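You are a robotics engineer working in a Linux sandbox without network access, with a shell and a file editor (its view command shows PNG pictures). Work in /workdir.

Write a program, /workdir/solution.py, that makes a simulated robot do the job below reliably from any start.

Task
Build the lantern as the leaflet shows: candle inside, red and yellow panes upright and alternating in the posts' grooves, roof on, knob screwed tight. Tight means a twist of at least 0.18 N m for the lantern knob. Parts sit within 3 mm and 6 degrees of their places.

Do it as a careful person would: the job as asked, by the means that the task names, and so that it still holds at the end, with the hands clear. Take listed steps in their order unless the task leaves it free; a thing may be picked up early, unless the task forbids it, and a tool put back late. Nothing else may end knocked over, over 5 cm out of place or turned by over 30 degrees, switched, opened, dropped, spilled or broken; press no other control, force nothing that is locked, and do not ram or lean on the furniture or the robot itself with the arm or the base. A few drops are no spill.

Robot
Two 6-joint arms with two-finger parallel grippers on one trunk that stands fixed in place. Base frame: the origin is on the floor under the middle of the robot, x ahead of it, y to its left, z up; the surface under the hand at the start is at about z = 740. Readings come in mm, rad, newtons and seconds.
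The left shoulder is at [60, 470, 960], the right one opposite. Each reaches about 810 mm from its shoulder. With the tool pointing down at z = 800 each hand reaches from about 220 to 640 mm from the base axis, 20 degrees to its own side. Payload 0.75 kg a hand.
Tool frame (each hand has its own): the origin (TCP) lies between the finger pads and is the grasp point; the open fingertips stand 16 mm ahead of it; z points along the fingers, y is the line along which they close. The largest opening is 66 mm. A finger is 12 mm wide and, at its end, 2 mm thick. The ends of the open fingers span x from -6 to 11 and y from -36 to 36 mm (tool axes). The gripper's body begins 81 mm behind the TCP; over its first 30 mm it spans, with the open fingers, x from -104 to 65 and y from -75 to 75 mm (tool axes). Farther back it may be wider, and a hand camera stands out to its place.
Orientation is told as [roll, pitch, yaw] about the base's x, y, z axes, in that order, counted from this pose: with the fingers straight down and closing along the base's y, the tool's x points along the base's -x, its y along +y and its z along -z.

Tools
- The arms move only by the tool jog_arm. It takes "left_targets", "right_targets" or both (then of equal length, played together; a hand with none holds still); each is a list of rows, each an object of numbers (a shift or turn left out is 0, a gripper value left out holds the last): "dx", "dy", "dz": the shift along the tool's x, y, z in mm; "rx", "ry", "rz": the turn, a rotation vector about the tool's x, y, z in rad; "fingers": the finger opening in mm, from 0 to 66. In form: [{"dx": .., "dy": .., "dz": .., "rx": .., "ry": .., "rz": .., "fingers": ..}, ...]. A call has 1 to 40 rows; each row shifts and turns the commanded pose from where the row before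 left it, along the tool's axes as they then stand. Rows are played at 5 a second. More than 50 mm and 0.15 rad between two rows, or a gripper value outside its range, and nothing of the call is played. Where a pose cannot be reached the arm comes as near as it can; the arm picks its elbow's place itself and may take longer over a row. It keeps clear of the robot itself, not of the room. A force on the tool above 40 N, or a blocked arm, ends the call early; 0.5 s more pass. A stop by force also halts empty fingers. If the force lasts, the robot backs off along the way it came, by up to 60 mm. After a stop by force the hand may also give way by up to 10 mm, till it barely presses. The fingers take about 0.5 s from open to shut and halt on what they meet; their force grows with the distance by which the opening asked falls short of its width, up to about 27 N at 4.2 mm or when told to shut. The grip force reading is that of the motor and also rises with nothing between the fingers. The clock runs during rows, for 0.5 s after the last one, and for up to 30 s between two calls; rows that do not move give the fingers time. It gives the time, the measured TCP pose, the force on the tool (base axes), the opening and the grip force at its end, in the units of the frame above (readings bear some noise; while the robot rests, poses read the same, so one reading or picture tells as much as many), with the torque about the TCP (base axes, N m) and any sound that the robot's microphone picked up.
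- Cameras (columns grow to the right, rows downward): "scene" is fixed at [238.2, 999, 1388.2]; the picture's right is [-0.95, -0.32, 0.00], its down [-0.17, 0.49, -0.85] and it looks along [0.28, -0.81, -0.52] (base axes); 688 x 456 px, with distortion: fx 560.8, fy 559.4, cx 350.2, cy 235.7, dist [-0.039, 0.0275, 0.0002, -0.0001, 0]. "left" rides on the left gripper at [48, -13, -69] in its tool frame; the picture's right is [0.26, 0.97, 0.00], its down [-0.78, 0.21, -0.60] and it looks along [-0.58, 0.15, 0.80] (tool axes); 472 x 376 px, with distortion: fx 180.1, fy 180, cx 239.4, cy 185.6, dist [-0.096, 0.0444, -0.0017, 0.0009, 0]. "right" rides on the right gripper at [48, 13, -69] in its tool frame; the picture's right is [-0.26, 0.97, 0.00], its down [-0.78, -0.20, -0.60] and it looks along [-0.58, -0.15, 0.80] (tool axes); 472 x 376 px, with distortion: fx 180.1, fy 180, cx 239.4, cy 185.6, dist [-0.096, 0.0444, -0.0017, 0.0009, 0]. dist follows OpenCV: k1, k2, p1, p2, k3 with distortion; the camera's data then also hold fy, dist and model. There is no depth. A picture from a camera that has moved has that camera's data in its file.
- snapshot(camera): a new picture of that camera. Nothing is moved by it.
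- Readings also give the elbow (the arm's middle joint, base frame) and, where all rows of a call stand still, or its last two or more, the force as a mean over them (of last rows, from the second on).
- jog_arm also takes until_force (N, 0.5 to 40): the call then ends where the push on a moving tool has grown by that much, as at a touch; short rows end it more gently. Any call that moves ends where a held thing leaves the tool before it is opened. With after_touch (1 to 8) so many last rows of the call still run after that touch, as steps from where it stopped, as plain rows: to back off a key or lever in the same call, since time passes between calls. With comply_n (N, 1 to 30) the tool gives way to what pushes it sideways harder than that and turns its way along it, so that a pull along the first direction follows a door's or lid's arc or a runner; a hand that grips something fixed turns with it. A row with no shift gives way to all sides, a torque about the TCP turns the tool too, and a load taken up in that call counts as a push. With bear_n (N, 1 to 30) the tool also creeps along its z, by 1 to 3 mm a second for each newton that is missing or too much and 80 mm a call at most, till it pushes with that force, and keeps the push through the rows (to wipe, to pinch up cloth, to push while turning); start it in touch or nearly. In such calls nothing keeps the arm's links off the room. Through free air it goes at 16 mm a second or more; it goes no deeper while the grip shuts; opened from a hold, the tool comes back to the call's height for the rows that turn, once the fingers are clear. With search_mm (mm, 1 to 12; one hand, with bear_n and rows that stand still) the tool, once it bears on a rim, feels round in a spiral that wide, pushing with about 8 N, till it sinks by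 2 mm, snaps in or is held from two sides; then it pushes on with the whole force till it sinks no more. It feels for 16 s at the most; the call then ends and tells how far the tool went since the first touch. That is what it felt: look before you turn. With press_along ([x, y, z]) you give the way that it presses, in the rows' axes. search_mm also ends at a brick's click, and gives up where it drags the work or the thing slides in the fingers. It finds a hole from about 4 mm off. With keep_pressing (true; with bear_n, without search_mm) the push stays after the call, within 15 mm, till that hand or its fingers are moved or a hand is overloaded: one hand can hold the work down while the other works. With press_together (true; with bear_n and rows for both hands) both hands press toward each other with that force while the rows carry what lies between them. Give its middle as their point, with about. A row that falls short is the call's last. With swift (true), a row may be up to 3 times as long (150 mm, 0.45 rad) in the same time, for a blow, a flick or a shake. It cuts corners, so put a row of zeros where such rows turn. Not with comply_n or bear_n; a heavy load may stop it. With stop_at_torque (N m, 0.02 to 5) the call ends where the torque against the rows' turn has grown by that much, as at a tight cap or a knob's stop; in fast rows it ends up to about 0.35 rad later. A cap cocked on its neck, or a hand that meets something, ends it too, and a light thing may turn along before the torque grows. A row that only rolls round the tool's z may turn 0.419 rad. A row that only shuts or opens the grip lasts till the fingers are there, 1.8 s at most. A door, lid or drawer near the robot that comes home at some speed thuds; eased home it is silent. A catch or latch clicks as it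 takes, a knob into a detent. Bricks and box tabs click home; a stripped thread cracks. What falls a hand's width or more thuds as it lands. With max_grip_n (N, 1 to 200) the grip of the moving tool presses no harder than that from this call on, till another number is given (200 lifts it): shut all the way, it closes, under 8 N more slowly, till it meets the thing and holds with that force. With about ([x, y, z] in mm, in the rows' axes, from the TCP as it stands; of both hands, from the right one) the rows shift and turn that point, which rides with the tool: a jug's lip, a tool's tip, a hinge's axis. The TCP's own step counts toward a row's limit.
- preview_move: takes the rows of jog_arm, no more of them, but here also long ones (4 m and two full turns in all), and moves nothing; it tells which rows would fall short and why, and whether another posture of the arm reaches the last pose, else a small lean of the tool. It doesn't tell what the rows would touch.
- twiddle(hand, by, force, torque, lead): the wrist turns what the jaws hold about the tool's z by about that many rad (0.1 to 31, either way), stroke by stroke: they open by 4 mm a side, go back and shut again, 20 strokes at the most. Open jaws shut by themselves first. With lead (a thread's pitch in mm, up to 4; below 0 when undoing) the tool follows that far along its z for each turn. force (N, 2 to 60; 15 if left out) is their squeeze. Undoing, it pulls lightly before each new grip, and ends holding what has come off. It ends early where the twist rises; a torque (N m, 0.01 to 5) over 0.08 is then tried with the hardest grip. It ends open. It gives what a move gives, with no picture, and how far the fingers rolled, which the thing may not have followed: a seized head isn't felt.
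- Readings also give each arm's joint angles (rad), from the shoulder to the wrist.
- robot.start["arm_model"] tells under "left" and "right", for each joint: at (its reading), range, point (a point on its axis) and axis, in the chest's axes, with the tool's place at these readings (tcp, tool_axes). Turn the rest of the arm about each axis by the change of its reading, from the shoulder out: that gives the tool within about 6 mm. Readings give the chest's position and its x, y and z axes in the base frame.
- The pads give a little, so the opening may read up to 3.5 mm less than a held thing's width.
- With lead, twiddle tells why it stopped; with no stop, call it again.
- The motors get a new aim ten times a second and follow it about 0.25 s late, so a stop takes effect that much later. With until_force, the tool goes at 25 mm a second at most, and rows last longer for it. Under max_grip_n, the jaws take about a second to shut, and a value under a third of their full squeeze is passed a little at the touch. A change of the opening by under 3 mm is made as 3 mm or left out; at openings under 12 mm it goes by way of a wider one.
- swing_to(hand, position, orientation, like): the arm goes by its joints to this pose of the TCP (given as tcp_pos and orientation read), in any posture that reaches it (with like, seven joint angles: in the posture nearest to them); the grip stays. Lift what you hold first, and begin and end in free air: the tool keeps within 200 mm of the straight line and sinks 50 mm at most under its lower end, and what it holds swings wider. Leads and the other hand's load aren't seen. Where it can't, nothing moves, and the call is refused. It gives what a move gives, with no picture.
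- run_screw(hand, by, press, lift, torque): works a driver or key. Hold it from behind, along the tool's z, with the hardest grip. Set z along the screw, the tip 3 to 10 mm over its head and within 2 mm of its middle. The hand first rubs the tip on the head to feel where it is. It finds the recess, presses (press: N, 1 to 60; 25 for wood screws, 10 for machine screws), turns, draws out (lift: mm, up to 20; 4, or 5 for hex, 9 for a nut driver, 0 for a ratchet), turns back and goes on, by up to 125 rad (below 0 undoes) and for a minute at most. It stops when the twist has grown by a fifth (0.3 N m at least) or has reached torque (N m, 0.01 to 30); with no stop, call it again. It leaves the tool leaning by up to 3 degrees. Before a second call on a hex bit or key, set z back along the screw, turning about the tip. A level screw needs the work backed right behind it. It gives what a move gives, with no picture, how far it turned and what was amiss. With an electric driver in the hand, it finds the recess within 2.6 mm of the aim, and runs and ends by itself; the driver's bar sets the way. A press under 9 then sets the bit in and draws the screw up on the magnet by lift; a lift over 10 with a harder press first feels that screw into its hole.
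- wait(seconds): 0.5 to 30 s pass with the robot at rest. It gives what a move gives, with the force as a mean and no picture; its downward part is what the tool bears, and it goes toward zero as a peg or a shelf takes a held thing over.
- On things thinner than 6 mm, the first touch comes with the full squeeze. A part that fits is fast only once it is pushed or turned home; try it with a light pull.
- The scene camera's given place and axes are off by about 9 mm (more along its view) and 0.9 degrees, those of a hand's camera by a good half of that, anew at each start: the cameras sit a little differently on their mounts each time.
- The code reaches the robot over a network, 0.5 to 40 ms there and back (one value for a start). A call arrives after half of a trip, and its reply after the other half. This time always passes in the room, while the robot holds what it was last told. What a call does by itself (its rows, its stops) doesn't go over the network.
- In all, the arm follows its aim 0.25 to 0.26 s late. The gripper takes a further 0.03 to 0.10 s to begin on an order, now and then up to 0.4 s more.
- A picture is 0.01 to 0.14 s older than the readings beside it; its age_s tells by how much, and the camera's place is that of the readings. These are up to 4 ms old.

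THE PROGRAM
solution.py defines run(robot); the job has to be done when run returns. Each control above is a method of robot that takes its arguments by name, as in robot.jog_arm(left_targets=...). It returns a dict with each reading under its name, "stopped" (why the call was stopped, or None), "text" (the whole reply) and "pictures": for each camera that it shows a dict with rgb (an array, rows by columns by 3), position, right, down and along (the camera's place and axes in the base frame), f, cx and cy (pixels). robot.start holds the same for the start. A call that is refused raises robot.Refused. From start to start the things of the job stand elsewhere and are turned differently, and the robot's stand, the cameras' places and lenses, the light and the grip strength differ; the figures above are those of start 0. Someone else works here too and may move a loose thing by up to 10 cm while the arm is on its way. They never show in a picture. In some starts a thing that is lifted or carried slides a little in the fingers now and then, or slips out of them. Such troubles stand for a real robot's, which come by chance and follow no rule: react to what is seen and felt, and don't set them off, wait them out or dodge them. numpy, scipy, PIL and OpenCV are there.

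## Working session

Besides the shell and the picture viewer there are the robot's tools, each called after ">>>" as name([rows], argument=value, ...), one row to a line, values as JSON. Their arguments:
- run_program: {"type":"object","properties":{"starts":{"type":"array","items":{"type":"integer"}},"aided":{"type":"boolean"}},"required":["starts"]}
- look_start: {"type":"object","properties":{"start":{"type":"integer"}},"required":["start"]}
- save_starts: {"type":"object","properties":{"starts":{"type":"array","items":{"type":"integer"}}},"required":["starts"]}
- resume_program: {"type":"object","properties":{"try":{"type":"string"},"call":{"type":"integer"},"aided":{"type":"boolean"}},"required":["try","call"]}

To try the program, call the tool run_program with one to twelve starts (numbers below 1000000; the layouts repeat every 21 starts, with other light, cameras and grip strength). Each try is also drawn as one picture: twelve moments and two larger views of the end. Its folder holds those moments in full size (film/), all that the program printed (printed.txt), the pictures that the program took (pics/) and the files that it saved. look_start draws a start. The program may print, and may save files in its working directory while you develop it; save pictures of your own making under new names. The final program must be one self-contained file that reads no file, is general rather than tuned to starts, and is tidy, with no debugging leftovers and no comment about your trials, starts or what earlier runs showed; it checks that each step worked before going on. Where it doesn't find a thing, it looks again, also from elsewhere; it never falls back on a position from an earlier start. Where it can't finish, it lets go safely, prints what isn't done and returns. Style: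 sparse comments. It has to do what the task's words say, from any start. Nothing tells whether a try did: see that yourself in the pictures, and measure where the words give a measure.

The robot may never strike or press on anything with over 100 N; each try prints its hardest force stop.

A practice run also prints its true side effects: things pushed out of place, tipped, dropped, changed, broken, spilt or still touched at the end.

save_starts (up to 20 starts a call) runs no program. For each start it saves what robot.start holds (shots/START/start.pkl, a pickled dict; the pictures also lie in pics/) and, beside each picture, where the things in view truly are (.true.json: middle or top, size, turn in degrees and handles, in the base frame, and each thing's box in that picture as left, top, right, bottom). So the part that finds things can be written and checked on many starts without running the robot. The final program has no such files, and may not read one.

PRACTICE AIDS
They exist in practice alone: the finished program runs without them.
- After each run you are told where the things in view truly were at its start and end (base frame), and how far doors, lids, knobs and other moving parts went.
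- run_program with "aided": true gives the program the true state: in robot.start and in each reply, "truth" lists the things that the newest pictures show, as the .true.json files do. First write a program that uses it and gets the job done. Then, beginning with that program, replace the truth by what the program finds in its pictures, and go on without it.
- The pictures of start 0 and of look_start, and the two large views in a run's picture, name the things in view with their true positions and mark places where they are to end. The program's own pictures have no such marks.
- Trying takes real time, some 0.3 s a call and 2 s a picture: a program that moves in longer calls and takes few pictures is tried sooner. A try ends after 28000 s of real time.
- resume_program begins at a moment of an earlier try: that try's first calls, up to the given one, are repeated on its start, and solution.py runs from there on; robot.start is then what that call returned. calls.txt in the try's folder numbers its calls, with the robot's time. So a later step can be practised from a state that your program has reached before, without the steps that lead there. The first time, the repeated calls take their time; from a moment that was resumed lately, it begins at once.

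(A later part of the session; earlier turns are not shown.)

```bash
cd /workdir && cat src/d_arm.py src/g_plans.py
```

```text
# ---------------------------------------------------------------- the arms

UPPER_ARM, FOREARM, HAND = np.array([59.55, 0, 300.0]), 300.0, 199.7
FRICTION = np.array([3.3, 11, 7, 1.5, 1.5, 5]) * 1e-3
LADEN_FRICTION, LADEN_SAG = np.array([[1, 1.6, 1.7, 1, 1, 1], [1, 2.1, 1.9, 4.5, 3.5, 1]])
JITTER = np.array([1.2, 1.5, 1.8, 2.5, 2.5, 2.5]) * 1e-3
LOW = np.array([-3.0, -1.7, .3, -3.0, .1, -2.95])
HIGH = np.array([3.0, 1.205, 2.9, 3.0, 2.14, 2.95])
PINCH, TIP = np.array([[3.5, 0, 10], [3.5, 0, 16]])


def within_limits(q):
    return ((q > LOW) & (q < HIGH)).all()


def balls(lo, hi, r):
    """Rows of x, y, z and radius that fill a box."""
    counts = np.ceil((np.subtract(hi, lo) - 2 * r) / (1.4 * r) - .01).astype(int) + 1
    X = grid(*[np.linspace(a + r, b - r, n) if n > 1 else [(a + b) / 2] for a, b, n in zip(lo, hi, counts)])
    return np.c_[X, np.full(len(X), r)]


def finger_balls(z):
    x0, x1, y0, y1 = (np.interp(z, (-85, -48, -14, 16), v) for v in (
        (-26, -26, -12, -1.4), (36, 26, 14.4, 8.5), (0, 5, 3, 0), (26, 31, 14.8, 2.4)))
    r = (y1 - y0) / 2
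    return [(x, y0 + r, z, r) for x in np.linspace(x0 + r, x1 - r, 3)]


FINGER_BALLS = np.vstack([finger_balls(z) for z in (14.5, 9, 2, -7, -18, -31, -46, -66)])
HAND_BALLS = np.vstack([
    balls((-31, -78, -103), (38, 78, -78), 12.5), balls((-36, -30, -205), (33, 30, -100), 30),
    balls((-109, -27, -138), (-50, 27, -78), 14), balls((34, -26, -90), (68, 26, -59), 12), (0, 0, -HAND, 48)])


def hand_balls(opening):
    finger = FINGER_BALLS + [0, opening / 2, 0, 0]
    return np.vstack([finger, finger * [1, -1, 1, 1], HAND_BALLS])


class Camera:
    """A camera on a hand or in the room, with the unknown error of its mount."""

    def __init__(self, belief, name, arm, told, sigma):
        self.belief, self.name, self.arm, self.mount = belief, name, arm, told
        belief.reset(name + ' camera', sigma)

    def pose(self):
        d = self.belief[self.name + ' camera']
        T = self.mount @ tf(d[:3], mat(d[3:]))
        return T if self.arm is None else self.arm.pose() @ T

    def names(self):
        return [self.name + ' camera'] + ([] if self.arm is None else self.arm.names())


class Arm:
    """One arm. Joint vectors are readings; poses are true ones, as far as the belief knows them."""

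    def __init__(self, robot, belief, name):
        self.robot, self.belief, self.name = robot, belief, name
        self.side = 1 if name == 'left' else -1
        self.signs = np.array([-self.side, 1, 1, -self.side, 1, -self.side])
        model, chest = robot.start['arm_model'][name], robot.start['chest position']
        self.shoulder = np.round(np.add(model['point'][1], chest))
        belief.reset(name + ' zeros', [.02, .012, .012, .06, .05, .06])
        belief.reset(name + ' stand', [9, 7, 4, .004, .004])
        self.command, self.lag, self.way, self.laden = None, np.zeros((2, 6)), np.zeros(6), False
        self.read(robot.start)
        told = View(robot.start['pictures'][name]).told
        self.camera = Camera(belief, name, self, inv(self.chain(self.q)) @ told, [4, 4, 8, .008, .008, .008])
        self.tips = {side: Body(belief, f'{name} finger {side}', FINGERTIPS[side]) for side in (1, -1)}

    def chain(self, q):
        upper = rz(q[0]) @ ry(q[1])
        fore = upper @ ry(q[2])
        R = fore @ rz(q[3]) @ ry(q[4]) @ rz(q[5])
        return tf(self.shoulder + upper @ UPPER_ARM + fore[:, 2] * FOREARM + R[:, 2] * HAND, R)

    def unchain(self, T):
        """The joint angles for a tool pose, or a stack of them, with the elbow up; NaN out of reach."""
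        x, y, z = (T[..., :3, 3] - T[..., :3, 2] * HAND - self.shoulder).T
        upper, crook = norm(UPPER_ARM), np.arctan2(UPPER_ARM[0], UPPER_ARM[2])
        cos = (x * x + y * y + z * z - upper ** 2 - FOREARM ** 2) / (2 * upper * FOREARM)
        bend, pan = np.arccos(np.where(cos > 1, np.nan, cos)), np.arctan2(y, x)
        slant = np.arctan2(np.hypot(x, y), z) + np.arctan2(upper * np.sin(bend), FOREARM + upper * np.cos(bend))
        X, Y, Z = T[..., 0, :3].T, T[..., 1, :3].T, T[..., 2, :3].T
        X, Y = X * np.cos(pan) + Y * np.sin(pan), Y * np.cos(pan) - X * np.sin(pan)
        X, Z = X * np.cos(slant) - Z * np.sin(slant), Z * np.cos(slant) + X * np.sin(slant)
        return np.array([pan, slant - bend - crook, bend + crook, np.arctan2(Y[2], X[2]),
                         np.arctan2(np.hypot(X[2], Y[2]), Z[2]), np.arctan2(Z[1], -Z[0])]).T

    def stand(self):
        d = self.belief[self.name + ' stand']
        return tf(self.shoulder + d[:3], rx(d[3]) @ ry(d[4])) @ tf(-self.shoulder)

    def pose_at(self, q):
        return self.stand() @ self.chain(q + self.belief[self.name + ' zeros'] + self.belief[self.name + ' jitter'])

    def pose(self):
        return self.pose_at(self.q)

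    def names(self):
        return [self.name + part for part in (' zeros', ' stand', ' jitter')]

    def solve(self, T):
        """The readings at which the tool truly has the pose T."""
        return self.unchain(inv(self.stand()) @ T) - self.belief[self.name + ' zeros'] - self.belief[self.name + ' jitter']

    def joints_for(self, T):
        q = self.solve(T)
        if not within_limits(q):
            raise Trouble(f'the {self.name} arm cannot reach a pose')
        return q

    def balls(self, q, T, opening, load=()):
        """The arm as balls in the room, with the points of a load given in the tool's frame."""
        B = np.vstack([hand_balls(opening), np.c_[np.reshape(load, (-1, 3)), np.zeros(len(load))]])
        elbow = self.shoulder + rz(q[0]) @ ry(q[1]) @ UPPER_ARM
        links = np.vstack([np.linspace(self.shoulder, elbow, 6), np.linspace(elbow, apply(T, (0, 0, -HAND)), 8)[1:-1]])
        return np.vstack([np.c_[apply(T, B[:, :3]), B[:, 3]], np.c_[links, np.full(len(links), 45)]])

    def read(self, reply):
        q = np.array(reply[self.name + '_joint angles'], float)[[0, 1, 3, 4, 5, 6]] * self.signs
        roll, pitch, yaw = reply[self.name + '_orientation']
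        other = self.unchain(tf(reply[self.name + '_tcp_pos'], rz(yaw) @ ry(pitch) @ rx(roll) @ DOWN))
        self.q = (q + other) / 2 if np.abs(other - q).max() < .008 else q
        self.opening = reply[self.name + '_grip_width']
        self.reply = reply
        self.belief.reset(self.name + ' jitter', JITTER)

    def sag(self, q):
        """How far each joint's aim has to lead for the arm's own weight and, when laden, that of the base."""
        upper, fore = np.sin(q[1] + .2), np.sin(q[1] + q[2])
        forearm = rz(q[0]) @ ry(q[1] + q[2])
        load = np.cross(self.chain(q)[:3, 2], -UP)
        pitch, roll, wrist = load @ forearm[:, 1], load @ forearm[:, 2], load @ (forearm @ rz(q[3]))[:, 1]
        own = -1e-3 * np.array([0, 14 * upper + 8 * fore + 3 * pitch, 13 * fore + 2 * pitch, 6 * roll, 6 * wrist, 0])
        return own * (LADEN_SAG if self.laden else 1)

    def overreach(self, T):
        """By how many mm the hand, at a tool pose or a stack of them, is too far out to lift the base with ease."""
        weight = T[..., :2, 3] - .6 * HAND * T[..., :2, 2]
        return np.maximum(norm(weight - self.shoulder[:2]) + (915 - T[..., 2, 3]) / 8 - 540, 0)

    def aim_for(self, q, way):
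        lag = np.where(way > 0, self.lag[0], np.where(way < 0, self.lag[1], self.lag.mean(0)))
        return q + self.sag(q) + way * FRICTION * (LADEN_FRICTION if self.laden else 1) + lag

    def take_over(self):
        """At the start and after a stop, gives the arm an aim that is known, close to where it stands."""
        if self.command is not None:
            return
        self.command = self.q + self.sag(self.q)
        T = self.chain(self.command)
        like = np.insert(self.command * self.signs, 2, 0)
        with suppress(self.robot.Refused):
            self.read(self.robot.swing_to(
                hand=self.name, position=T[:3, 3].tolist(), like=like.tolist(),
                orientation=Rotation.from_matrix(T[:3, :3] @ DOWN).as_euler('xyz').tolist()))

    def send(self, aims, fingers=None, **options):
        """Plays a list of joint aims. Returns why it was stopped, if it was."""
        self.take_over()
        rows, last = [], self.command
        for aim in aims:
            A, B = self.chain(last), self.chain(aim)
            d = twist(A, B)
            count = int(max(norm(d[:3]) / 46, norm(d[3:]) / .14)) + 1
            for k in range(count):
                step = inv(self.chain(last + (aim - last) * k / count)) @ self.chain(last + (aim - last) * (k + 1) / count)
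                rows.append(dict(zip(('dx', 'dy', 'dz', 'rx', 'ry', 'rz'), np.r_[step[:3, 3], rv(step[:3, :3])].tolist())))
            last = aim
        if fingers is not None:
            rows[0]['fingers'] = float(fingers)
        self.command = last
        return self.play(rows, **options)

    def play(self, rows, **options):
        for k in range(0, len(rows), 40):
            reply = self.robot.jog_arm(**{self.name + '_targets': rows[k:k + 40]}, **options)
            self.read(reply)
            if reply['stopped'] or 'out of reach' in reply['text']:
                self.command = None
                return reply['stopped'] or 'out of reach'
        if 'bear_n' in options:
            self.command = None
        return None

    def roll(self, angle, step, **options):
        """Turns the hand about its own axis and nothing else."""
        self.take_over()
        count = int(abs(angle) / step) + 1
        self.command = self.command + [0, 0, 0, 0, 0, angle]
        self.way[5] = np.sign(angle)
        return self.play([{'rz': float(angle / count)}] * count, **options)

    def follow(self, path, fingers=None, learn=.3, **options):
        """Goes through a list of joint vectors, one a row, leading each joint by its friction."""
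        aims, last, way = [], self.q, np.zeros(6)
        for k, q in enumerate(path):
            ahead = path[min(k + 1, len(path) - 1)] - last
            moving = np.abs(ahead) > 1.2e-3
            way = np.where(moving, np.sign(ahead), way)
            last = np.where(moving, q, last)
            aims.append(self.aim_for(q, way))
        start, self.way = self.q, way
        stopped = self.send(aims, fingers, **options)
        if learn and not stopped:
            miss = np.clip(path[-1] - self.q, -.01, .01) * (np.abs(self.q - start) > 3e-3)
            self.lag += learn * miss * np.array([way > 0, way < 0])
        return stopped

    def move(self, poses, step=30, **options):
        """Goes straight from pose to pose, slowing down at the last."""
        line = [self.pose()]
        for T in poses:
            start, d = line[-1], twist(line[-1], T)
            count = int(max(norm(d[:3]) / step, norm(d[3:]) / .13)) + 1
            line += [between(start, T, (k + 1) / count) for k in range(count)]
        line[-1:] = [between(*line[-2:], share) for share in (.7, .92, 1)]
        path = [*np.clip(self.solve(np.array(line[1:-1])), LOW, HIGH), self.joints_for(line[-1])]
        if not np.abs(np.diff([self.q, *path], axis=0)).max() < .6:
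            raise Trouble(f'the wrist of the {self.name} arm would flip')
        return self.follow(path, **options)

    def settle(self, T, point=(0, 0, 0), within=1.0, tries=9, height=2.0):
        """Nudges the tool until its point lies within so many mm, sideways, of where the pose T has it."""
        self.take_over()
        goal = self.joints_for(T)
        for attempt in range(tries):
            miss = apply(self.pose_at(goal), point) - apply(self.pose(), point)
            gap, slant = goal - self.q, norm(twist(self.pose(), self.pose_at(goal))[3:])
            if max(norm(miss[:2]) / within, abs(miss[2]) / height, slant / .015) < max(attempt / 3, 1):
                return True
            way = np.sign(gap) * (np.abs(gap) > np.array([1, 2, 2.5, 1.5, 2, 5]) * 1e-3)
            aim = np.where(way == 0, self.command,
                           np.where(way == self.way, self.command + .8 * gap, self.aim_for(goal - .2 * gap, way)))
            self.way = np.where(way == 0, self.way, way)
            if self.send([aim]):
                break
        return False

    def grip(self, opening):
        self.take_over()
        return self.send([self.command] * 3, opening)

    def push(self):
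        return self.reply[self.name + '_wrist_force'][2]

    def torque(self):
        return self.reply[self.name + '_moment'][2]
# ---------------------------------------------------------------- choosing how to carry a thing

class Hold:
    """A way to pinch a thing: the tool's pose in the thing's frame. Only a final hold serves to put it down."""

    def __init__(self, point, heading, tilt, width, cost=0.0, final=True, short=0.0):
        self.pose = leaning(point, heading, np.radians(tilt)) @ tf(-PINCH - short * UP)
        self.tilt, self.width, self.cost, self.final = tilt, width, cost, final
        self.opening = min(width + 20 - 2 * short, 66)

    def fits(self, opening):
        return max(self.width - 4.5, .7) < opening < self.width + 3.5

    def balls(self, opening):
        B = hand_balls(opening)
        return np.c_[apply(self.pose, B[:, :3]), B[:, 3]]


class Handling:
    """The holds for a kind of thing, which looks the same after each of so many equal turns.

    The rescues are further holds with which to pick it up after a fall."""

    def __init__(self, holds, spins, level=False, rescues=()):
        self.holds, self.spins, self.level, self.rescues = holds, turns(spins), level, list(rescues)

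    @lru_cache(None)
    def passes(self, given):
        """The (cost, hold, spin) with which the other hand can take the thing over."""
        options, A = [], given.balls(given.width)
        for hold in () if self.level else self.holds:
            B = np.vstack([hold.balls(hold.width), hold.balls(hold.opening)])
            for spin in self.spins[::max(len(self.spins) // 8, 1)]:
                gaps = cdist(A[:, :3], apply(spin, B[:, :3])) - A[:, 3:] - B[:, 3]
                fingers, hands = gaps.min(), gaps[np.ix_(A[:, 3] > 11, B[:, 3] > 11)].min()
                if fingers > 5 and hands > 20:
                    options.append((hold.cost + (max(45 - hands, 0) / 25) ** 2 + (max(11 - fingers, 0) / 3) ** 2, hold, spin))
        return options


class Grasp:
    """One hand's turn at a thing. If it takes over from the other hand, meeting is where that one holds it."""

    def __init__(self, arm, hold, spin):
        self.arm, self.hold, self.spin, self.meeting = arm, hold, spin, None


class Plan:
    def __init__(self, cost, body, grasps, target=None):
        self.cost, self.body, self.grasps, self.target = cost, body, grasps, target

    def __lt__(self, other):
        return self.cost < other.cost


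def cheapest(plans):
    return min((plan for plan in plans if plan), default=None)


def axis_holds(height, width, tilts, headings=(0,), **options):
    return [Hold((0, 0, height), heading, tilt, width, cost, **options)
            for tilt, cost in tilts.items() for heading in headings]


BASE_HANDLING = Handling(
    axis_holds(ROD_TOP - 26, 6, {0: .3, -15: .2, 20: .5, -30: 0, -45: 0, -60: .3, -75: 1, 40: 1.5, 60: 2.5, 75: 3}, circle(3) / 6)
    + axis_holds(ROD_TOP - 76, 6, {-45: 0, -55: .3, -75: 1, 45: 1.5}, circle(3) / 6), 6, level=True)
ROOF_HANDLING = Handling(axis_holds(
    47, 34, {0: 0, -15: .4, 15: .4, -30: 1, 30: 1, -42: 2, 42: 2}, circle(3) / 6), 6, level=True)
CANDLE_HANDLING = Handling(
    axis_holds(36, 32, {60: .3, 72: .6}) + axis_holds(28, 32, {60: .6, 72: .9})
    + axis_holds(58, 32, {sign * tilt: tilt / 150 for tilt in (0, 25, 42, 48, 54, 60, 66, 72) for sign in (1, -1)})
    + axis_holds(58, 32, {56: 4, -56: 4}, short=3), 72,
    rescues=[hold for height in (10, 28, 58) for hold in axis_holds(
        height, 32, dict.fromkeys((90, -90, 115, -115, 135, -135, 180)[:4 if height > 10 else 7], 1), final=False)])
KNOB_HANDLING = Handling(
    [Hold((-PINCH[0], 0, 10), 0, 0, 28)]
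    + axis_holds(9, 28, {90: 0, -90: 0, 110: .3, -110: .3, 130: .8, -128: .8, 70: .5, -70: .5, 180: 0}, final=False)
    + axis_holds(9, 28, {sign * tilt: 2 for tilt in (60, 80, 100, 120, 140) for sign in (1, -1)}, final=False, short=3.5)
    + axis_holds(11, 28, {25: .3, -25: .3, 45: .6, -38: .6}, final=False), 48)
POST_HANDLING = Handling(
    [Hold((0, 0, POST_TOP - 18), np.pi / 2 + k * SIXTH, tilt, 18, (tilt / 25) ** 2 + (k % 3 > 0))
     for k in range(6) for tilt in (0, -15, 15, -30, 30)]
    + axis_holds(20, 18, {90: 2, -90: 2, 125: 2, -125: 2}, np.pi / 2 + circle(6), final=False), 1,
    rescues=[Hold((0, 0, height), k * SIXTH / 2, tilt, 18 if k % 2 else 20, abs(height - 50) / 40 + abs(abs(tilt) - 90) / 50, False)
             for k in range(12) for height in (14, 50, 72, 98) for tilt in (90, -90, 65, -65, 115, -115, 135, -135, 45, -45)])
PANE_TOP_HOLDS = [Hold((3, 0, PANE_HEIGHT - 16), heading, tilt, 3, cost) for heading, tilt, cost in (
    (0, 0, 0), (0, -12, 0), (0, -25, .6), (0, -38, 1.5), (np.pi, 22, .6), (np.pi, 35, 1.2))]
PANE_HANDLING = Handling(PANE_TOP_HOLDS + [
    Hold((-19, 0, height), heading, tilt, 3, cost, final=False) for heading, tilt, height, cost in (
        (0, 78, 72, 0), (0, 70, 70, .3), (0, 85, 78, .3), (0, 60, 70, .6), (0, 45, 85, 1),
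        (np.pi, -60, 80, .5), (np.pi, -45, 85, .8))], 2,
    rescues=[Hold((0, -5 - abs(abs(tilt) - 90) / 14, height), np.sign(tilt) * np.pi / 2, tilt, PANE_WIDTH,
                  abs(height - 45) / 40 + abs(abs(tilt) - 90) / 20, False)
             for height in (12, 30, 54, 96) for tilt in (90, -90, 70, -70, 110, -110, 50, -50, 130, -130)]
    + [Hold((x, 0, height), 0, tilt, 3, 1, False) for x, height, tilt in (
        (0, 16, 180), (0, 16, 150), (0, 16, -150), (-19, 25, 90), (19, 25, -90), (-19, 25, 125), (19, 25, -125))])

MEETING_TURNS = Rotation.from_euler('yxz', grid(circle(16), (-.35, 0, .35), (-.5, 0, .5))).as_matrix()
MEETING_PLACES = grid((330, 400, 470, 530), (-110, 0, 110), (960, 1040))


def taking(G):
    return np.stack([G @ lift(-50), G @ lift(-22), G, lift(25) @ G], -3)


def placing(G, entry):
    return np.stack([lift(entry + 20) @ G, lift(entry / 2) @ G, G, G @ lift(-35)], -3)


class Planner(Rescue):
    def first_grasps(self, space, body, handling):
        if body.holder is space.arm:
            yield Plan(0, body, [body.grasp])
        holds = handling.holds + (handling.rescues if body.holder is None and body.tumbled else [])
        for hold in () if body.holder in self.arms else holds:
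            G = body.pose() @ handling.spins @ hold.pose
            slope = np.abs(G[:, 2, 1])
            costs = hold.cost + 6 * slope
            if body is self.base:
                # From far out it has to be slid, and tips less with a low grip.
                costs += space.arm.overreach(G) * (hold.pose[2, 3] / 400) ** 3
            options = space.ranked(taking(G), hold.opening, np.where(slope > .45, np.inf, costs))
            open_above = ((cost, k) for cost, k in options
                          if all(space.room(lift(h) @ G[k], HAND_BALLS) > 4 for h in (12, 36, 48, 60, 75)))
            for cost, k in islice(open_above, 6 if handling.level else 1):
                yield Plan(cost + self.mishaps[space.arm, hold], body, [Grasp(space.arm, hold, handling.spins[k])])

    def meeting(self, spaces, body, giver, taker):
        """The (cost, pose) of the thing in the air at which it passes most easily from hand to hand."""
        tools = {giver.arm: giver.hold.pose, taker.arm: taker.spin @ taker.hold.pose}
        across = apply(tools[self.left], (0, 0, -HAND)) - apply(tools[self.right], (0, 0, -HAND))
        R = MEETING_TURNS @ Rotation.align_vectors([(0, 1, 0)], [across])[0].as_matrix()
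        M = np.tile(np.eye(4), (len(MEETING_PLACES), len(R), 1, 1))
        M[..., :3, :3], M[..., :3, 3] = R, MEETING_PLACES[:, None] - R @ giver.hold.pose[:3, 3]
        M = M.reshape(-1, 4, 4)
        guess, best = (1 - M[:, 2, 2]) / 2 + 1.5 * self.brink(M[:, :3, 3]), (np.inf, None)
        ways = {arm: np.stack([M @ G @ lift(-55), M @ G], 1) for arm, G in tools.items()}
        postures = {arm: arm.solve(way.reshape(-1, 4, 4)).reshape(-1, 2, 6) for arm, way in ways.items()}
        for Q in postures.values():
            guess = guess + np.maximum(strain(Q[:, 0]), strain(Q[:, 1]))
        for k in np.argsort(guess)[:60]:
            if guess[k] >= best[0] - .2:
                break
            if spaces[giver.arm].gaps(np.pad(apply(M[k], body.shape.points), ((0, 0), (0, 1)))).min() > 25:
                cost = guess[k] + sum(spaces[arm].tightness(postures[arm][k], ways[arm][k], 45, 30) for arm in tools)
                best = min(best, (cost, M[k]), key=first)
        return best

    def can_carry(self, space, body, grasp, target, entry):
        G = body.pose() @ grasp.spin @ grasp.hold.pose
        start = G if body.holder is grasp.arm else lift(25) @ G
        ends = grasp.arm.solve(np.array([start, lift(entry + 20) @ target @ grasp.hold.pose]))
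        route = Route(space, grasp.hold.width, self.bulk(body, G), level=True)
        return np.isfinite(ends).all() and route.find(*ends, 25) is not None

    def choose(self, bodies, handling, targets, entry=None, costs=0.0):
        """The easiest plan to bring one of some like things to one of the targets, if need be from hand to hand.

        With an entry the targets are seats that begin to engage at that height, else places on the table."""
        without = {body: {arm: Space(self, arm, [body], alone=True) for arm in self.arms} for body in [None, *bodies]}
        queue = sorted(plan for space in without[None].values() for body in bodies
                       for plan in self.first_grasps(space, body, handling))
        done, best = set(), Plan(np.inf, None, [])
        while queue and queue[0].cost < best.cost - .2:
            plan = heappop(queue)
            body, last, after = plan.body, plan.grasps[-1], without[plan.body]
            if (last.arm, last.hold) in done:
                continue
            if len(plan.grasps) > 1 and last.meeting is None:
                more, last.meeting = self.meeting(after, body, plan.grasps[-2], last)
                heappush(queue, Plan(plan.cost + more, body, plan.grasps))
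                continue
            if not handling.level:
                done.add((last.arm, last.hold))
            if last.hold.final or entry is None:
                ways = placing(np.array(targets) @ last.hold.pose, entry or 10)
                for cost, k in after[last.arm].ranked(ways, last.hold.width + 12, plan.cost + costs, best.cost):
                    if not handling.level or self.can_carry(after[last.arm], body, last, targets[k], entry or 10):
                        best = Plan(cost, body, plan.grasps, targets[k])
                        break
            for cost, hold, spin in handling.passes(last.hold) if len(plan.grasps) < 3 else ():
                taker = Grasp(self.other(last.arm), hold, spin)
                heappush(queue, Plan(plan.cost + 3 + cost + self.mishaps[taker.arm, hold], body, plan.grasps + [taker]))
        return best if best.grasps else None
```

```bash
cd /workdir && cat src/f_finds.py; sed -n 150,297p src/f_find.py
```

```text
# ---------------------------------------------------------------- finding what has fallen

VOXEL = 5.0
PROBES = grid((-1, 0, 1), (-1, 0, 1), np.linspace(-1, 1, 7))
# The characters on the panes, row by row from the top.
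PRINTS = {
    RED: '4442122222124 3475368888995 2466335544553 6888746556752 3335535201552 0024214555652 2366423444552 '
         '5787665454574 6765354243374 2344145465574 1255254354474 3366367777784 4454354322354',
    YELLOW: '3344433863345 3268767866788 3235435743455 3226556544455 2355346433345 2475664335765 2101663224751 '
            '2246863444686 3596652222666 3330574444741 3321673333851 4322796777962 4333542222542'}
# A pane that lies flat mirrors the lamps and looks pale.
TINTS = {RED: [(1, .48, .42)], YELLOW: [(1.1, .97, .76), (1, .6, .5)], WOOD: [WOOD]}


def hints(view, colour, scene, X):
    """For points in the room: 1 if the picture shows the colour there, -1 if it does not, 0 if it cannot tell."""
    depth, due = view.render(scene)
    like, akin = (np.max([likeness(image, tint) for tint in TINTS[colour]], 0) for image in (view.img, due))
    if colour == WOOD:
        like = np.maximum(like * (view.img.max(-1) < .8), np.clip((.5 - view.img.max(-1)) / .12, 0, 1))
    like = cv2.morphologyEx(like.astype(np.float32), cv2.MORPH_CLOSE, np.ones((5, 5)))
    akin = cv2.dilate(np.nan_to_num(akin, nan=1).astype(np.float32), np.ones((5, 5))) > 0
    uv, vote = view.project(X), np.where(akin, np.minimum(2 * like - 1, 0), 2 * like - 1)
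    value, front = sample(np.dstack([vote, cv2.erode(depth, np.ones((5, 5)))]), uv).T
    return value * view.sees(uv) * (apply(inv(view.T), X)[:, 2] < front + 8)


def carve(views, shape, scene, centre, size, allowed):
    """The (score, pose) at which a slender shape, leaning any way, best fills the space that shows its colour."""
    axes = [np.arange(a - size, a + size, VOXEL) for a in centre[:2]] + [TABLE_Z + np.arange(-VOXEL, 170, VOXEL) + 2]
    X = grid(*axes)
    votes = np.array([hints(view, shape.solids[0].colour, scene, X) for view in views])
    value = np.where((X[:, 2] > TABLE_Z) & allowed(X), votes.sum(0) / (np.abs(votes).sum(0) + 1), -1)
    volume, half = value.reshape([len(a) for a in axes]), shape.corners.max(0) - shape.middle
    inner, outer = PROBES * np.maximum(half - 4, 0), PROBES[np.abs(PROBES).max(1) == 1] * (half + 12)
    rng, seeds = np.random.default_rng(0), X[value > .3]
    if not len(seeds):
        return 0.0, None

    def filled(points):
        cells = (np.einsum('nij,kj->ink', R.as_matrix(), points) + (P - X[0]).T[..., None]) / VOXEL
        return map_coordinates(volume, cells, order=1, cval=-1).mean(1)

    P, R = rng.choice(seeds, 30000), Rotation.random(30000, rng)
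    for spread in 14 * .72 ** np.arange(10):
        score = filled(inner) - np.maximum(filled(outer) + .4, 0) - (P[:, 2] - TABLE_Z) / 1000
        best = np.argsort(-score)[:100].repeat(30)
        found = score[best[0]], tf(P[best[0]], R[best[0]].as_matrix()) @ tf(-shape.middle)
        noise = rng.normal(0, spread, (len(best), 6)) * rng.random((len(best), 1))
        P, R = P[best] + noise[:, :3], Rotation.from_rotvec(noise[:, 3:] / 40) * R[best]
    return found


def end_over_end(shape):
    return tf(shape.middle) @ turn(ry(np.pi)) @ tf(-shape.middle)


def uprightness(views, pane):
    """Above 0 if the print on a pane stands the right way up."""
    colour, T, total = pane.shape.solids[0].colour, pane.pose(), 0.0
    due = cv2.resize(np.array([list(row) for row in PRINTS[colour].split()], np.float32), (26, 26))
    for view in views:
        ray = apply(inv(T), view.T[:3, 3]) - pane.shape.middle
        side = -np.sign(ray[1])
        X = grid(np.linspace(14, -14, 32), (-1.5 * side,), side * np.linspace(-14, 14, 32))[:, ::-1] + pane.shape.middle
        uv = view.project(apply(T, X))
        if view.sees(uv).all():
            green = sample(view.img, uv)[:, 1].reshape(32, 32) * (1 if colour == RED else -1)
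            ink = green - cv2.GaussianBlur(green, (0, 0), 2.5)
            match = [cv2.matchTemplate(ink, d, cv2.TM_CCOEFF_NORMED).max() for d in (due, cv2.flip(due, -1))]
            total += (match[0] - match[1]) * (ray[1] / (ray @ ray)) ** 2
            print('    print', np.round(match, 2), round(abs(ray[1]) / (ray @ ray) * view.f[0], 2))  #dev
    return total


def gold_faces(views, post):
    """How gold each of a post's six faces looks, less a half; 0 for those that are not seen."""
    T, total, weights = post.pose(), np.zeros(6), np.zeros(6)
    for view in views:
        eye = view.T[:3, 3]
        for k, face in enumerate(T @ turns(6)):
            X = apply(face, grid((9,), (0,), np.arange(14, 100, 6)))
            uv = view.project(X)
            weight = np.maximum(unit(eye - X) @ face[:3, 0] - .3, 0) * view.sees(uv) * np.minimum(view.f[0] / norm(eye - X), 1)
            total[k] += weight @ (likeness(sample(view.img, uv), GOLD) - .5)
            weights[k] += weight.sum()
    return total / (weights + 2)


class Rescue(Lookout):
    def pin_fallen(self, views, body, T):
        """Fits a fallen part's edges, each way round in which it may lie, and keeps the best."""
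        belief, x, P, tries = self.belief, self.belief.x, self.belief.P, []
        rolls = turns(12)[:6] if body in self.posts else turns(1)
        ends = [np.eye(4), end_over_end(body.shape)] if body in self.posts else [np.eye(4)]
        for pose in [T @ end @ roll for end in ends for roll in rolls]:
            belief.x, belief.P, fits = x.copy(), P.copy(), []
            body.put(None, pose)
            body.loosen([3, 3, 5, .05, .05, .1], pose @ tf(body.shape.middle))
            for view in views:
                self.take_in(view, [body])
                fits.append((body.fit, body.points + 1e-6))
            tries.append((np.average(np.array(fits)[:, 0], weights=np.array(fits)[:, 1]), belief.x, belief.P, pose))
        print('    pinned', body.name, np.round([t[0] for t in tries], 2))  #dev
        fit, belief.x, belief.P, body.seat = max(tries, key=first)
        body.seat = lift(max(TABLE_Z - apply(body.pose(), body.shape.corners)[:, 2].min(), 0)) @ body.seat
        return fit > .5

    def find_fallen(self, body):
        """Looks for a post or a pane below where it slipped, then farther and farther around."""
        drop, shunned, self.tried = np.r_[body.middle()[:2], TABLE_Z], [(0, 0, 0)], []
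        self.stand_back()
        views = [self.look_around([])]

        def allowed(X):
            return self.within_bounds(X) & (cdist(X, shunned).min(1) > 30)

        def shows(centre, size):
            score, T = carve(views, body.shape, self.scene_without(body), centre, size, allowed)
            print('    carve', body.name, round(score, 2), T is not None and apply(T, body.shape.middle).round())  #dev
            if score > .15:
                body.put(None, T)
            return score > .15

        for shift, size in [((0, 0), 120), ((0, 0), 180), ((0, 0), 240), *product(ring(190, 6), [160])]:
            place = drop + [*shift, 0]
            views += [self.glance(place, body) for _ in range(2 if len(views) > 1 else 3)]
            if shows(place, size):
                close = [self.glance(body.middle(), body, close=True) for _ in range(3)]
                views += close
                if shows(body.middle(), 110) and self.pin_fallen(close, body, body.pose()):
                    if body in self.panes and uprightness(close, body) < 0:
                        body.put(None, body.pose() @ end_over_end(body.shape), SEATED * 3)
                    body.missing = False
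                    return
                shunned.append(body.middle())
        body.put(None, tf(drop))
        raise Trouble(f'the {body.name} cannot be found')
                tries = sorted((align(best, group, T, scene, 5 + shape.radius / 20, .12, lean) for T in poses), key=first)
                for _, T in tries[-3 if shape is KNOB else -2:]:
                    score, T = align(best, group, T, scene, 3.5, .06, lean)
                    score *= gold_share(best, T, scene) ** 3 if shape is KNOB and score > .3 else 1
                    score *= self.floor_gaps(apply(T, shape.middle)[:2], [body]) > 0
                    found.append((score * (1 if body is self.candle else min(strength / .5, 1) ** .5), T, shape))
        print('    spot', body.name, ' '.join(f'{s:.2f}@{T[:2, 3].round()}' for s, T, _ in sorted(found[1:], key=first)[::-1][:3])) if not lean else None  #dev
        score, T, body.shape = max(found, key=first)
        if body is self.base and len(group) > 1 and score:
            score, T = max((align(views[-1:], group, T @ spin, scene, 2, .02, 0) for spin in turns(6)), key=first)
        return score, T

    def pin(self, view, body, T, shift):
        """Takes T for the place of a thing if the picture bears it out."""
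        body.put(None, T)
        body.loosen([shift, shift, 0, 0, 0, .08], tf(body.middle()))
        self.take_in(view, [b for b in self.placed() if b is body or b.holder is body is not self.pane_rack])
        fit, points = self.showing(body)
        body.missing = fit < .5 or points < 12
        return not body.missing

    def glance(self, point, body=None, close=False):
        """Looks at a point from a place where nothing is in the way; each call for it takes another one."""
        options = []
        for arm in self.arms:
            poses = tf(point) @ GLANCES
            postures = arm.solve(poses)
            costs = (strain(postures) + norm(GLANCES[:, :3, 3]) / (25 if close else 100) + np.abs(postures - arm.q).max(1) / 3
                     + 3 * (self.held(arm) is not None) + np.where(poses[:, 2, 3] > TABLE_Z + (50 if close else 220), 0, np.inf))
            for place in self.tried:
                costs += 3 * (norm((poses @ arm.camera.mount)[:, :3, 3] - place) < 90)
            options += [(costs[k], arm, poses[k], postures[k]) for k in np.flatnonzero(costs < np.inf)]
        spaces, best = {arm: Space(self, arm, alone=True) for arm in self.arms}, (np.inf,)
        targets = point + grid(*[(-15, 15)] * 2, (0,))
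        for cost, arm, T, q in sorted(options, key=first):
            if cost >= best[0]:
                break
            held, move = self.held(arm), T @ inv(arm.pose())
            if spaces[arm].gaps(arm.balls(q, T, arm.opening if held else 60, self.bulk(held, arm.pose()))).min() > 16:
                scene = [(b.shape, move @ b.pose() if b.root() is held else b.pose())
                         for b in self.placed() if body not in (b, b.root())]
                eye = apply(move, arm.camera.pose()[:3, 3])
                best = min(best, (cost + 6 * (cast(scene, eye, targets - eye)[0] < .97).mean(), arm, T), key=first)
        if best[0] == np.inf:
            return self.look_around()
        _, arm, T = best
        self.tried.append((T @ arm.camera.mount)[:3, 3])
        self.go(arm, T, None if self.held(arm) else 60, level=self.held(arm) in (self.base, self.roof))
        return self.look(arm, [b for b in self.placed() if body not in (b, b.root())])

    def confirm(self, body):
        """Looks for a part at its seat from other places. If it is there but askew, it counts as loose again."""
        holder, seat, askew, self.tried = body.holder, body.seat, [], []
        for _ in range(4):
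            view = self.glance(apply(body.pose(), body.shape.middle * 1.6), body)
            wedged = body in self.panes and holder is self.base and self.wedged(body, [view])
            body.put(holder, seat, SEATED * 6 + [0, 1, 3, 0, 0, 0])
            self.doubt(body)
            self.take_in(view)
            print('    confirm', body.name, f'{body.fit:.2f}/{body.points}', self.belief[body.name][:3].round(1))  #dev
            if body.seen(.55, 20) and self.in_seat(body, seat) and not wedged:
                body.put(holder, seat, SEATED * (1 if holder is self.base else 2))
                body.missing = False
                return True
            askew += [body.pose()] if body.seen(.75, 30) or wedged else []
            if len(askew) > 1:
                body.put(None, askew[-1], SEATED * 5)
                body.missing = False
                return True
        return False

    def find(self, body, views=()):
        """Looks for a thing on the table, from more and more places, and checks each find from close by."""
        near = None if body.seat is None else body.middle()
        places = grid((380, 520, 660), np.arange(-540, 700, 200), (TABLE_Z,))
        if near is not None:
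            near[2] = TABLE_Z
            places = [near, near, *sorted(places, key=lambda place: norm(place - near))[:8]]
        views, shunned, self.tried = list(views), [], []
        for place in [None] * 3 * bool(views) + list(places):
            if place is not None:
                views.append(self.glance(place, body))
            score, T = self.spot(views, body, shunned=shunned)
            if score > .4:
                middle = apply(T, body.shape.middle)
                body.put(None, T)
                tried, self.tried = self.tried, []
                views.append(self.glance(middle, body, close=body.tumbled and body.shape.radius < 80))
                self.tried += tried
                score, T = self.spot(views[-1:], body, middle, 50)
                if score > .45 and self.pin(views[-1], body, T, 3):
                    return
                shunned.append(middle)
        raise Trouble(f'the {body.name} cannot be found')

    def redness(self, pane, views):
        X, seen = apply(pane.pose(), grid((-22, 0, 22), (0,), (30, 50, 75, 95))), []
        others = [(p.shape, p.pose()) for p in self.panes if p is not pane]
        for view in views:
            eye, uv = view.T[:3, 3], view.project(X)
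            clear = view.sees(uv) & (cast(others, eye, X - eye)[0] > 1) & (np.abs(unit(X - eye) @ pane.pose()[:3, 1]) > .3)
            rgb = sample(view.img, uv)[clear]
            seen += list(1 - rgb[:, 1] / np.maximum(rgb[:, 0], .05))
        return np.median(seen) if len(seen) > 4 else .44

    def tell_colours(self, views):
        """The three reddest panes are the red ones."""
        for _ in range(6):
            levels = np.array([self.redness(pane, views) for pane in self.panes])
            print('    redness', levels.round(2))  #dev
            if (levels > .5).sum() == 3 or (levels < .38).sum() == 3:
                break
            views.append(self.glance(self.pane_rack.middle() + 60 * UP))
        for rank, k in enumerate(np.argsort(levels)):
            self.panes[k].shape = PANES[YELLOW if rank < 3 else RED]

    def outlooks(self):
        views = []
        for arm in self.arms:
            self.park(self.other(arm))
            for x, y, z, heading, tilt in OUTLOOKS:
                self.go(arm, leaning((x, arm.side * y, z), arm.side * heading, tilt), 36)
                views.append(self.look(arm, [], fingers=True))
        self.park(self.right)
        return views + [self.look_around([])]

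    def survey(self):
        """Finds all things, and with them the errors of the arms and cameras."""
        views, large = self.outlooks(), [self.base, self.post_rack, self.roof, self.pane_rack]
        for body in large:
            finds = sorted(((*self.spot([view], body, lean=.03), view) for view in views[:-1]), key=first)[::-1]
            if not any(self.pin(view, body, T, 30) for score, T, view in finds[:3] if score > .3):
                body.seat = None
        counts = dict.fromkeys(large, 0)
        for view in sorted(views, key=lambda view: -len(view.outlines)):
            self.take_in(view, [b for b in self.placed() if b not in self.panes])
            for body in large:
                counts[body] += body.seen(.5, 30)
        print('    counts', list(counts.values()))  #dev
        for body in large:
            if counts[body] < 2:
                body.seat = None
        for body in [*large, self.knob, self.candle]:
            if body.seat is None:
                self.find(body, views)
        self.tell_colours(views)
        X = np.vstack([apply(b.pose(), b.shape.corners) for b in self.bodies])[:, :2]
        self.span = np.array([X.min(0), X.max(0)])
```

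View /workdir/runs/052_start85/film.png

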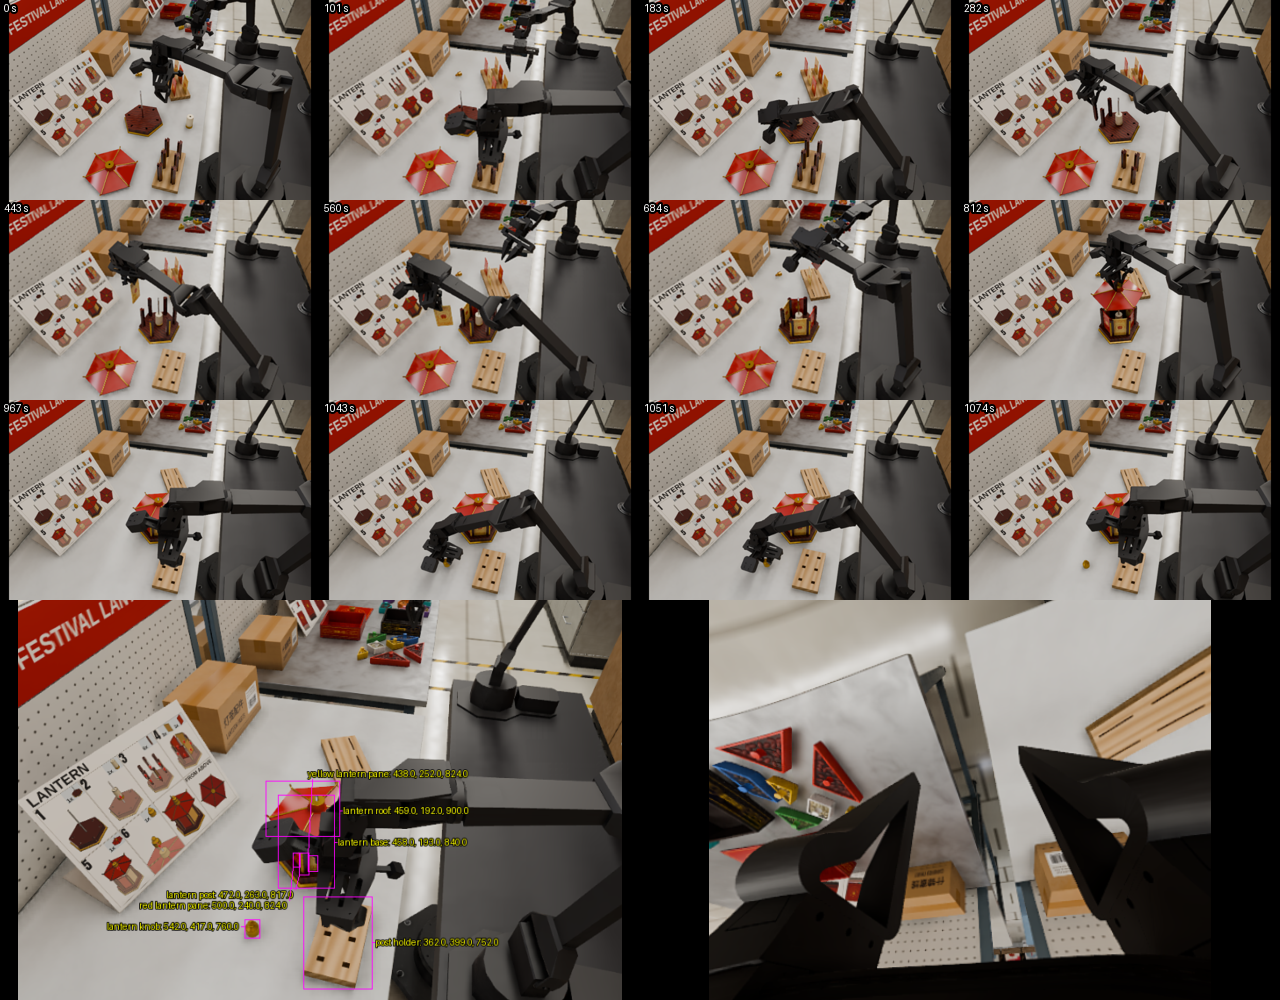

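```bash
cd /workdir && tail -130 runs/052_start85/calls.txt | cut -c1-110 | awk '{printf "%s | ", $0; if (NR%2==0) print ""}' | cut -c1-220; cat runs/052_start85/printed.txt; cat dev/probe.py; cat dev/peek.py
```

```text
396 774.5 s jog_arm | 397 775.8 s jog_arm | 
398 777.3 s jog_arm | 399 777.3 s snapshot | 
400 778.4 s snapshot | 401 787.1 s jog_arm | 
402 795.8 s jog_arm | 403 797.1 s jog_arm | 
404 797.1 s snapshot | 405 798.5 s jog_arm | 
406 798.6 s snapshot | 407 800.2 s jog_arm | 
408 800.9 s jog_arm | 409 801.6 s jog_arm | 
410 803.0 s jog_arm | 411 804.7 s jog_arm | 
412 812.0 s jog_arm | 413 812.0 s snapshot | 
414 812.0 s snapshot | 415 813.8 s jog_arm | 
416 815.7 s jog_arm | 417 817.0 s jog_arm | 
418 820.0 s jog_arm | 419 821.7 s jog_arm | 
420 823.0 s jog_arm | 421 824.3 s jog_arm | 
422 825.9 s jog_arm | 423 825.9 s snapshot | 
424 826.2 s snapshot | 425 835.6 s jog_arm | 
426 835.7 s snapshot | 427 837.1 s jog_arm | 
428 837.1 s snapshot | 429 838.7 s jog_arm | 
430 839.7 s jog_arm | 431 841.0 s jog_arm | 
432 842.7 s jog_arm | 433 845.1 s jog_arm | 
434 846.6 s wait | 435 847.4 s swing_to | 
436 852.7 s jog_arm | 437 852.8 s snapshot | 
438 857.6 s jog_arm | 439 857.6 s snapshot | 
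440 865.9 s jog_arm | 441 874.5 s jog_arm | 
442 874.5 s snapshot | 443 906.6 s jog_arm | 
444 907.5 s jog_arm | 445 907.5 s snapshot | 
446 908.9 s jog_arm | 447 908.9 s snapshot | 
448 910.5 s jog_arm | 449 911.3 s jog_arm | 
450 912.6 s jog_arm | 451 914.3 s jog_arm | 
452 923.0 s jog_arm | 453 924.3 s jog_arm | 
454 924.3 s snapshot | 455 926.6 s jog_arm | 
456 927.7 s jog_arm | 457 929.2 s jog_arm | 
458 929.2 s snapshot | 459 929.4 s snapshot | 
460 936.0 s jog_arm | 461 936.0 s snapshot | 
462 937.4 s jog_arm | 463 937.5 s snapshot | 
464 939.1 s jog_arm | 465 940.4 s jog_arm | 
466 942.1 s jog_arm | 467 944.7 s jog_arm | 
468 946.2 s wait | 469 947.0 s swing_to | 
470 951.8 s jog_arm | 471 951.8 s snapshot | 
472 956.5 s jog_arm | 473 956.5 s snapshot | 
474 966.6 s jog_arm | 475 966.6 s snapshot | 
476 987.7 s jog_arm | 477 993.2 s jog_arm | 
478 993.2 s snapshot | 479 994.7 s jog_arm | 
480 994.7 s snapshot | 481 996.2 s jog_arm | 
482 996.9 s jog_arm | 483 997.6 s jog_arm | 
484 998.3 s jog_arm | 485 999.0 s jog_arm | 
486 999.8 s jog_arm | 487 1001.1 s jog_arm | 
488 1002.8 s jog_arm | 489 1011.5 s jog_arm | 
490 1017.3 s jog_arm | 491 1017.3 s snapshot | 
492 1019.5 s jog_arm | 493 1020.9 s jog_arm | 
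494 1022.4 s jog_arm | 495 1022.4 s snapshot | 
496 1022.6 s snapshot | 497 1031.6 s jog_arm | 
498 1031.6 s snapshot | 499 1033.0 s jog_arm | 
500 1033.1 s snapshot | 501 1034.7 s jog_arm | 
502 1035.4 s jog_arm | 503 1036.2 s jog_arm | 
504 1037.0 s jog_arm | 505 1037.7 s jog_arm | 
506 1039.0 s jog_arm | 507 1040.7 s jog_arm | 
508 1043.2 s wait | 509 1043.2 s snapshot | 
510 1045.8 s wait | 511 1045.8 s snapshot | 
512 1048.4 s wait | 513 1048.5 s snapshot | 
514 1051.1 s wait | 515 1051.1 s snapshot | 
516 1053.7 s wait | 517 1053.8 s snapshot | 
518 1056.3 s wait | 519 1056.3 s snapshot | 
520 1058.6 s jog_arm | 521 1060.3 s jog_arm | 
522 1061.6 s jog_arm | 523 1063.2 s jog_arm | 
524 1071.8 s jog_arm | 525 1073.9 s jog_arm | 
Not done: knob, tightening; the left arm finds no free way.
import os; os.environ['OMP_NUM_THREADS']=os.environ['OPENBLAS_NUM_THREADS']='1'
import sys,shutil; sys.path.insert(0,'/workdir/dev')
from dbg import *
def run(robot):
    shutil.copy('/workdir/dev/lantern.py','lantern.py')
    rec=Rec(robot); hook(rec,True); dumps(rec); out=sys.stdout; sys.stdout=open('out.txt','w',buffering=1); t0=time.process_time()
    from scen import SCEN; from sab import sabotage; S=SCEN.get(int(os.getcwd().split('start')[-1]))
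    class Enough(Exception): pass
    def enough(c): raise Enough
    if S=='short': Job.mount_candle=enough
    elif S=='knoboff':
        ph=Job.push_home; once=[]
        def push_home(c,arm,seat,entry):
            ph(c,arm,seat,entry)
            if c.held(arm) is c.knob and not once:
                once.append(1); arm.grip(48); arm.move([arm.pose()@tf((22,0,0))],6); arm.grip(0); c.moved(arm,'test')
        Job.push_home=push_home
    elif S: sabotage(rec,**S)
    try: LN.run(rec)
    except Enough: pass
    finally:
        rec.save(); print(f'END n={rec.n} t={rec.log[-1][2].get("time")} cpu={time.process_time()-t0:.0f}'); sys.stdout=out
        print(''.join(l[:110].rstrip()+'\n' for l in [l for l in open('out.txt') if l.startswith(('  TROUBLE','Not done','END'))][-4:]))
def run(robot):
    s = robot.start
    print(s['stopped'], [l for l in s['text'].splitlines() if not l.startswith(('right_', 'chest', 'left_elbow'))])
    r = robot.snapshot(camera='left')
    print([t for t in r.get('truth', []) if 'knob' in str(t) or 'base' in t['name']])
    robot.snapshot(camera='scene')
    raise SystemExit('probe only')
```

```bash
cd /workdir && ls dev; cat dev/pic.py; ls runs/052_start85/pics | tail -30; cat dev/build.py
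```

```text
__pycache__
an.py
an1.py
an10.py
an11.py
an12.py
an13.py
an2.py
an3.py
an4.py
an5.py
an6.py
an7.py
an8.py
an9.py
bc.py
bd.py
brief.sh
build.py
cc.py
cv1.py
cv2_.py
cv3.py
cv4.py
cv5.py
data.py
dbg.py
dc.py
dc2.py
dc3.py
dr.py
e.py
ed.py
err1.py
err2.py
err3.py
fallback_029.py
fallback_044.py
fallback_046.py
final_049.py
final_052.py
fing.py
fing2.py
fing3.py
fr1.py
fr2.py
fr3.py
g1.py
g2.py
g3.py
g4.py
g5.py
geo0.py
geo1.py
geo2.py
ins.py
jr.py
kin.py
lantern.py
lay.py
lev.py
lint.py
m10.py
m11.py
m12.py
m5.py
m6.py
m7.py
m8.py
m9.py
mb.py
mock.py
mont.py
moved.py
p_lift.py
peek.py
pic.py
plot.py
probe.py
resume.py
rp.py
sab.py
scen.py
sl.py
sv.py
sv2.py
t1.py
t12.py
t4.py
tr.py
v70.py
vis.py
x.py
import sys,glob,os
run=sys.argv[1]
snaps=[l.split() for l in open(f'/workdir/runs/{run}/calls.txt') if 'snapshot' in l]
pics=sorted(p for p in glob.glob(f'/workdir/runs/{run}/pics/*.png') if not os.path.basename(p).startswith('000'))
pics.sort(key=lambda p:int(os.path.basename(p).split('_')[0]))
assert len(snaps)==len(pics),(len(snaps),len(pics))
a=[float(x) for x in sys.argv[2:]]
for s,p in zip(snaps,pics):
    if any(lo<=float(s[1])<=hi for lo,hi in zip(a[::2],a[1::2])): print(s[0],s[1],os.path.basename(p)[:-4],end='; ')
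511_right.json
511_right.png
513_scene.json
513_scene.png
516_left.json
516_left.png
518_left.json
518_left.png
529_left.json
529_left.png
534_left.json
534_left.png
535_scene.json
535_scene.png
537_left.json
537_left.png
539_left.json
539_left.png
548_scene.json
548_scene.png
550_scene.json
550_scene.png
552_scene.json
552_scene.png
554_scene.json
554_scene.png
556_scene.json
556_scene.png
558_scene.json
558_scene.png
import glob,re,sys
def build(final=False):
    s='\n\n'.join(open(f).read() for f in sorted(glob.glob('/workdir/src/*.py')))
    if final: s=''.join(l for l in s.splitlines(True) if not l.rstrip().endswith('#dev'))
    return s
if __name__=='__main__':
    open('/workdir/dev/lantern.py','w').write(build())
    if 'final' in sys.argv: open('/workdir/solution.py','w').write(build(True))
```

```bash
cd /workdir && python3 dev/pic.py 052_start85 825 1060; cd runs/052_start85/pics; cat /workdir/dev/mont.py
```

```text
423 825.9 459_left; 424 826.2 460_scene; 426 835.7 462_right; 428 837.1 464_right; 437 852.8 473_right; 439 857.6 475_right; 442 874.5 479_scene; 445 907.5 482_right; 447 908.9 484_right; 454 924.3 492_right; 458 929.2 496_right; 459 929.4 497_scene; 461 936.0 499_right; 463 937.5 501_right; 471 951.8 509_right; 473 956.5 511_right; 475 966.6 513_scene; 478 993.2 516_left; 480 994.7 518_left; 491 1017.3 529_left; 495 1022.4 534_left; 496 1022.6 535_scene; 498 1031.6 537_left; 500 1033.1 539_left; 509 1043.2 548_scene; 511 1045.8 550_scene; 513 1048.5 552_scene; 515 1051.1 554_scene; 517 1053.8 556_scene; 519 1056.3 558_scene; import sys,cv2,numpy as np
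def mont(ims,out,cols=3,s=1.0,labels=None):
    L=[cv2.resize(a,None,fx=s,fy=s,interpolation=cv2.INTER_CUBIC) if s!=1 else a.copy() for a in ims]
    H=max(a.shape[0] for a in L); W=max(a.shape[1] for a in L)
    rows=(len(L)+cols-1)//cols; M=np.zeros((rows*H,cols*W,3),np.uint8)
    for i,a in enumerate(L):
        if labels: cv2.putText(a,str(labels[i]),(3,14),0,.5,(0,255,0),1)
        M[i//cols*H:i//cols*H+a.shape[0],i%cols*W:i%cols*W+a.shape[1]]=a
    cv2.imwrite(out,M)
if __name__=='__main__':
    cols=int(sys.argv[1]); s=float(sys.argv[2]); fs=sys.argv[3:]
    mont([cv2.imread(f) for f in fs],'/workdir/tmp/m.png',cols,s,[f.split('/')[-1] for f in fs])
```

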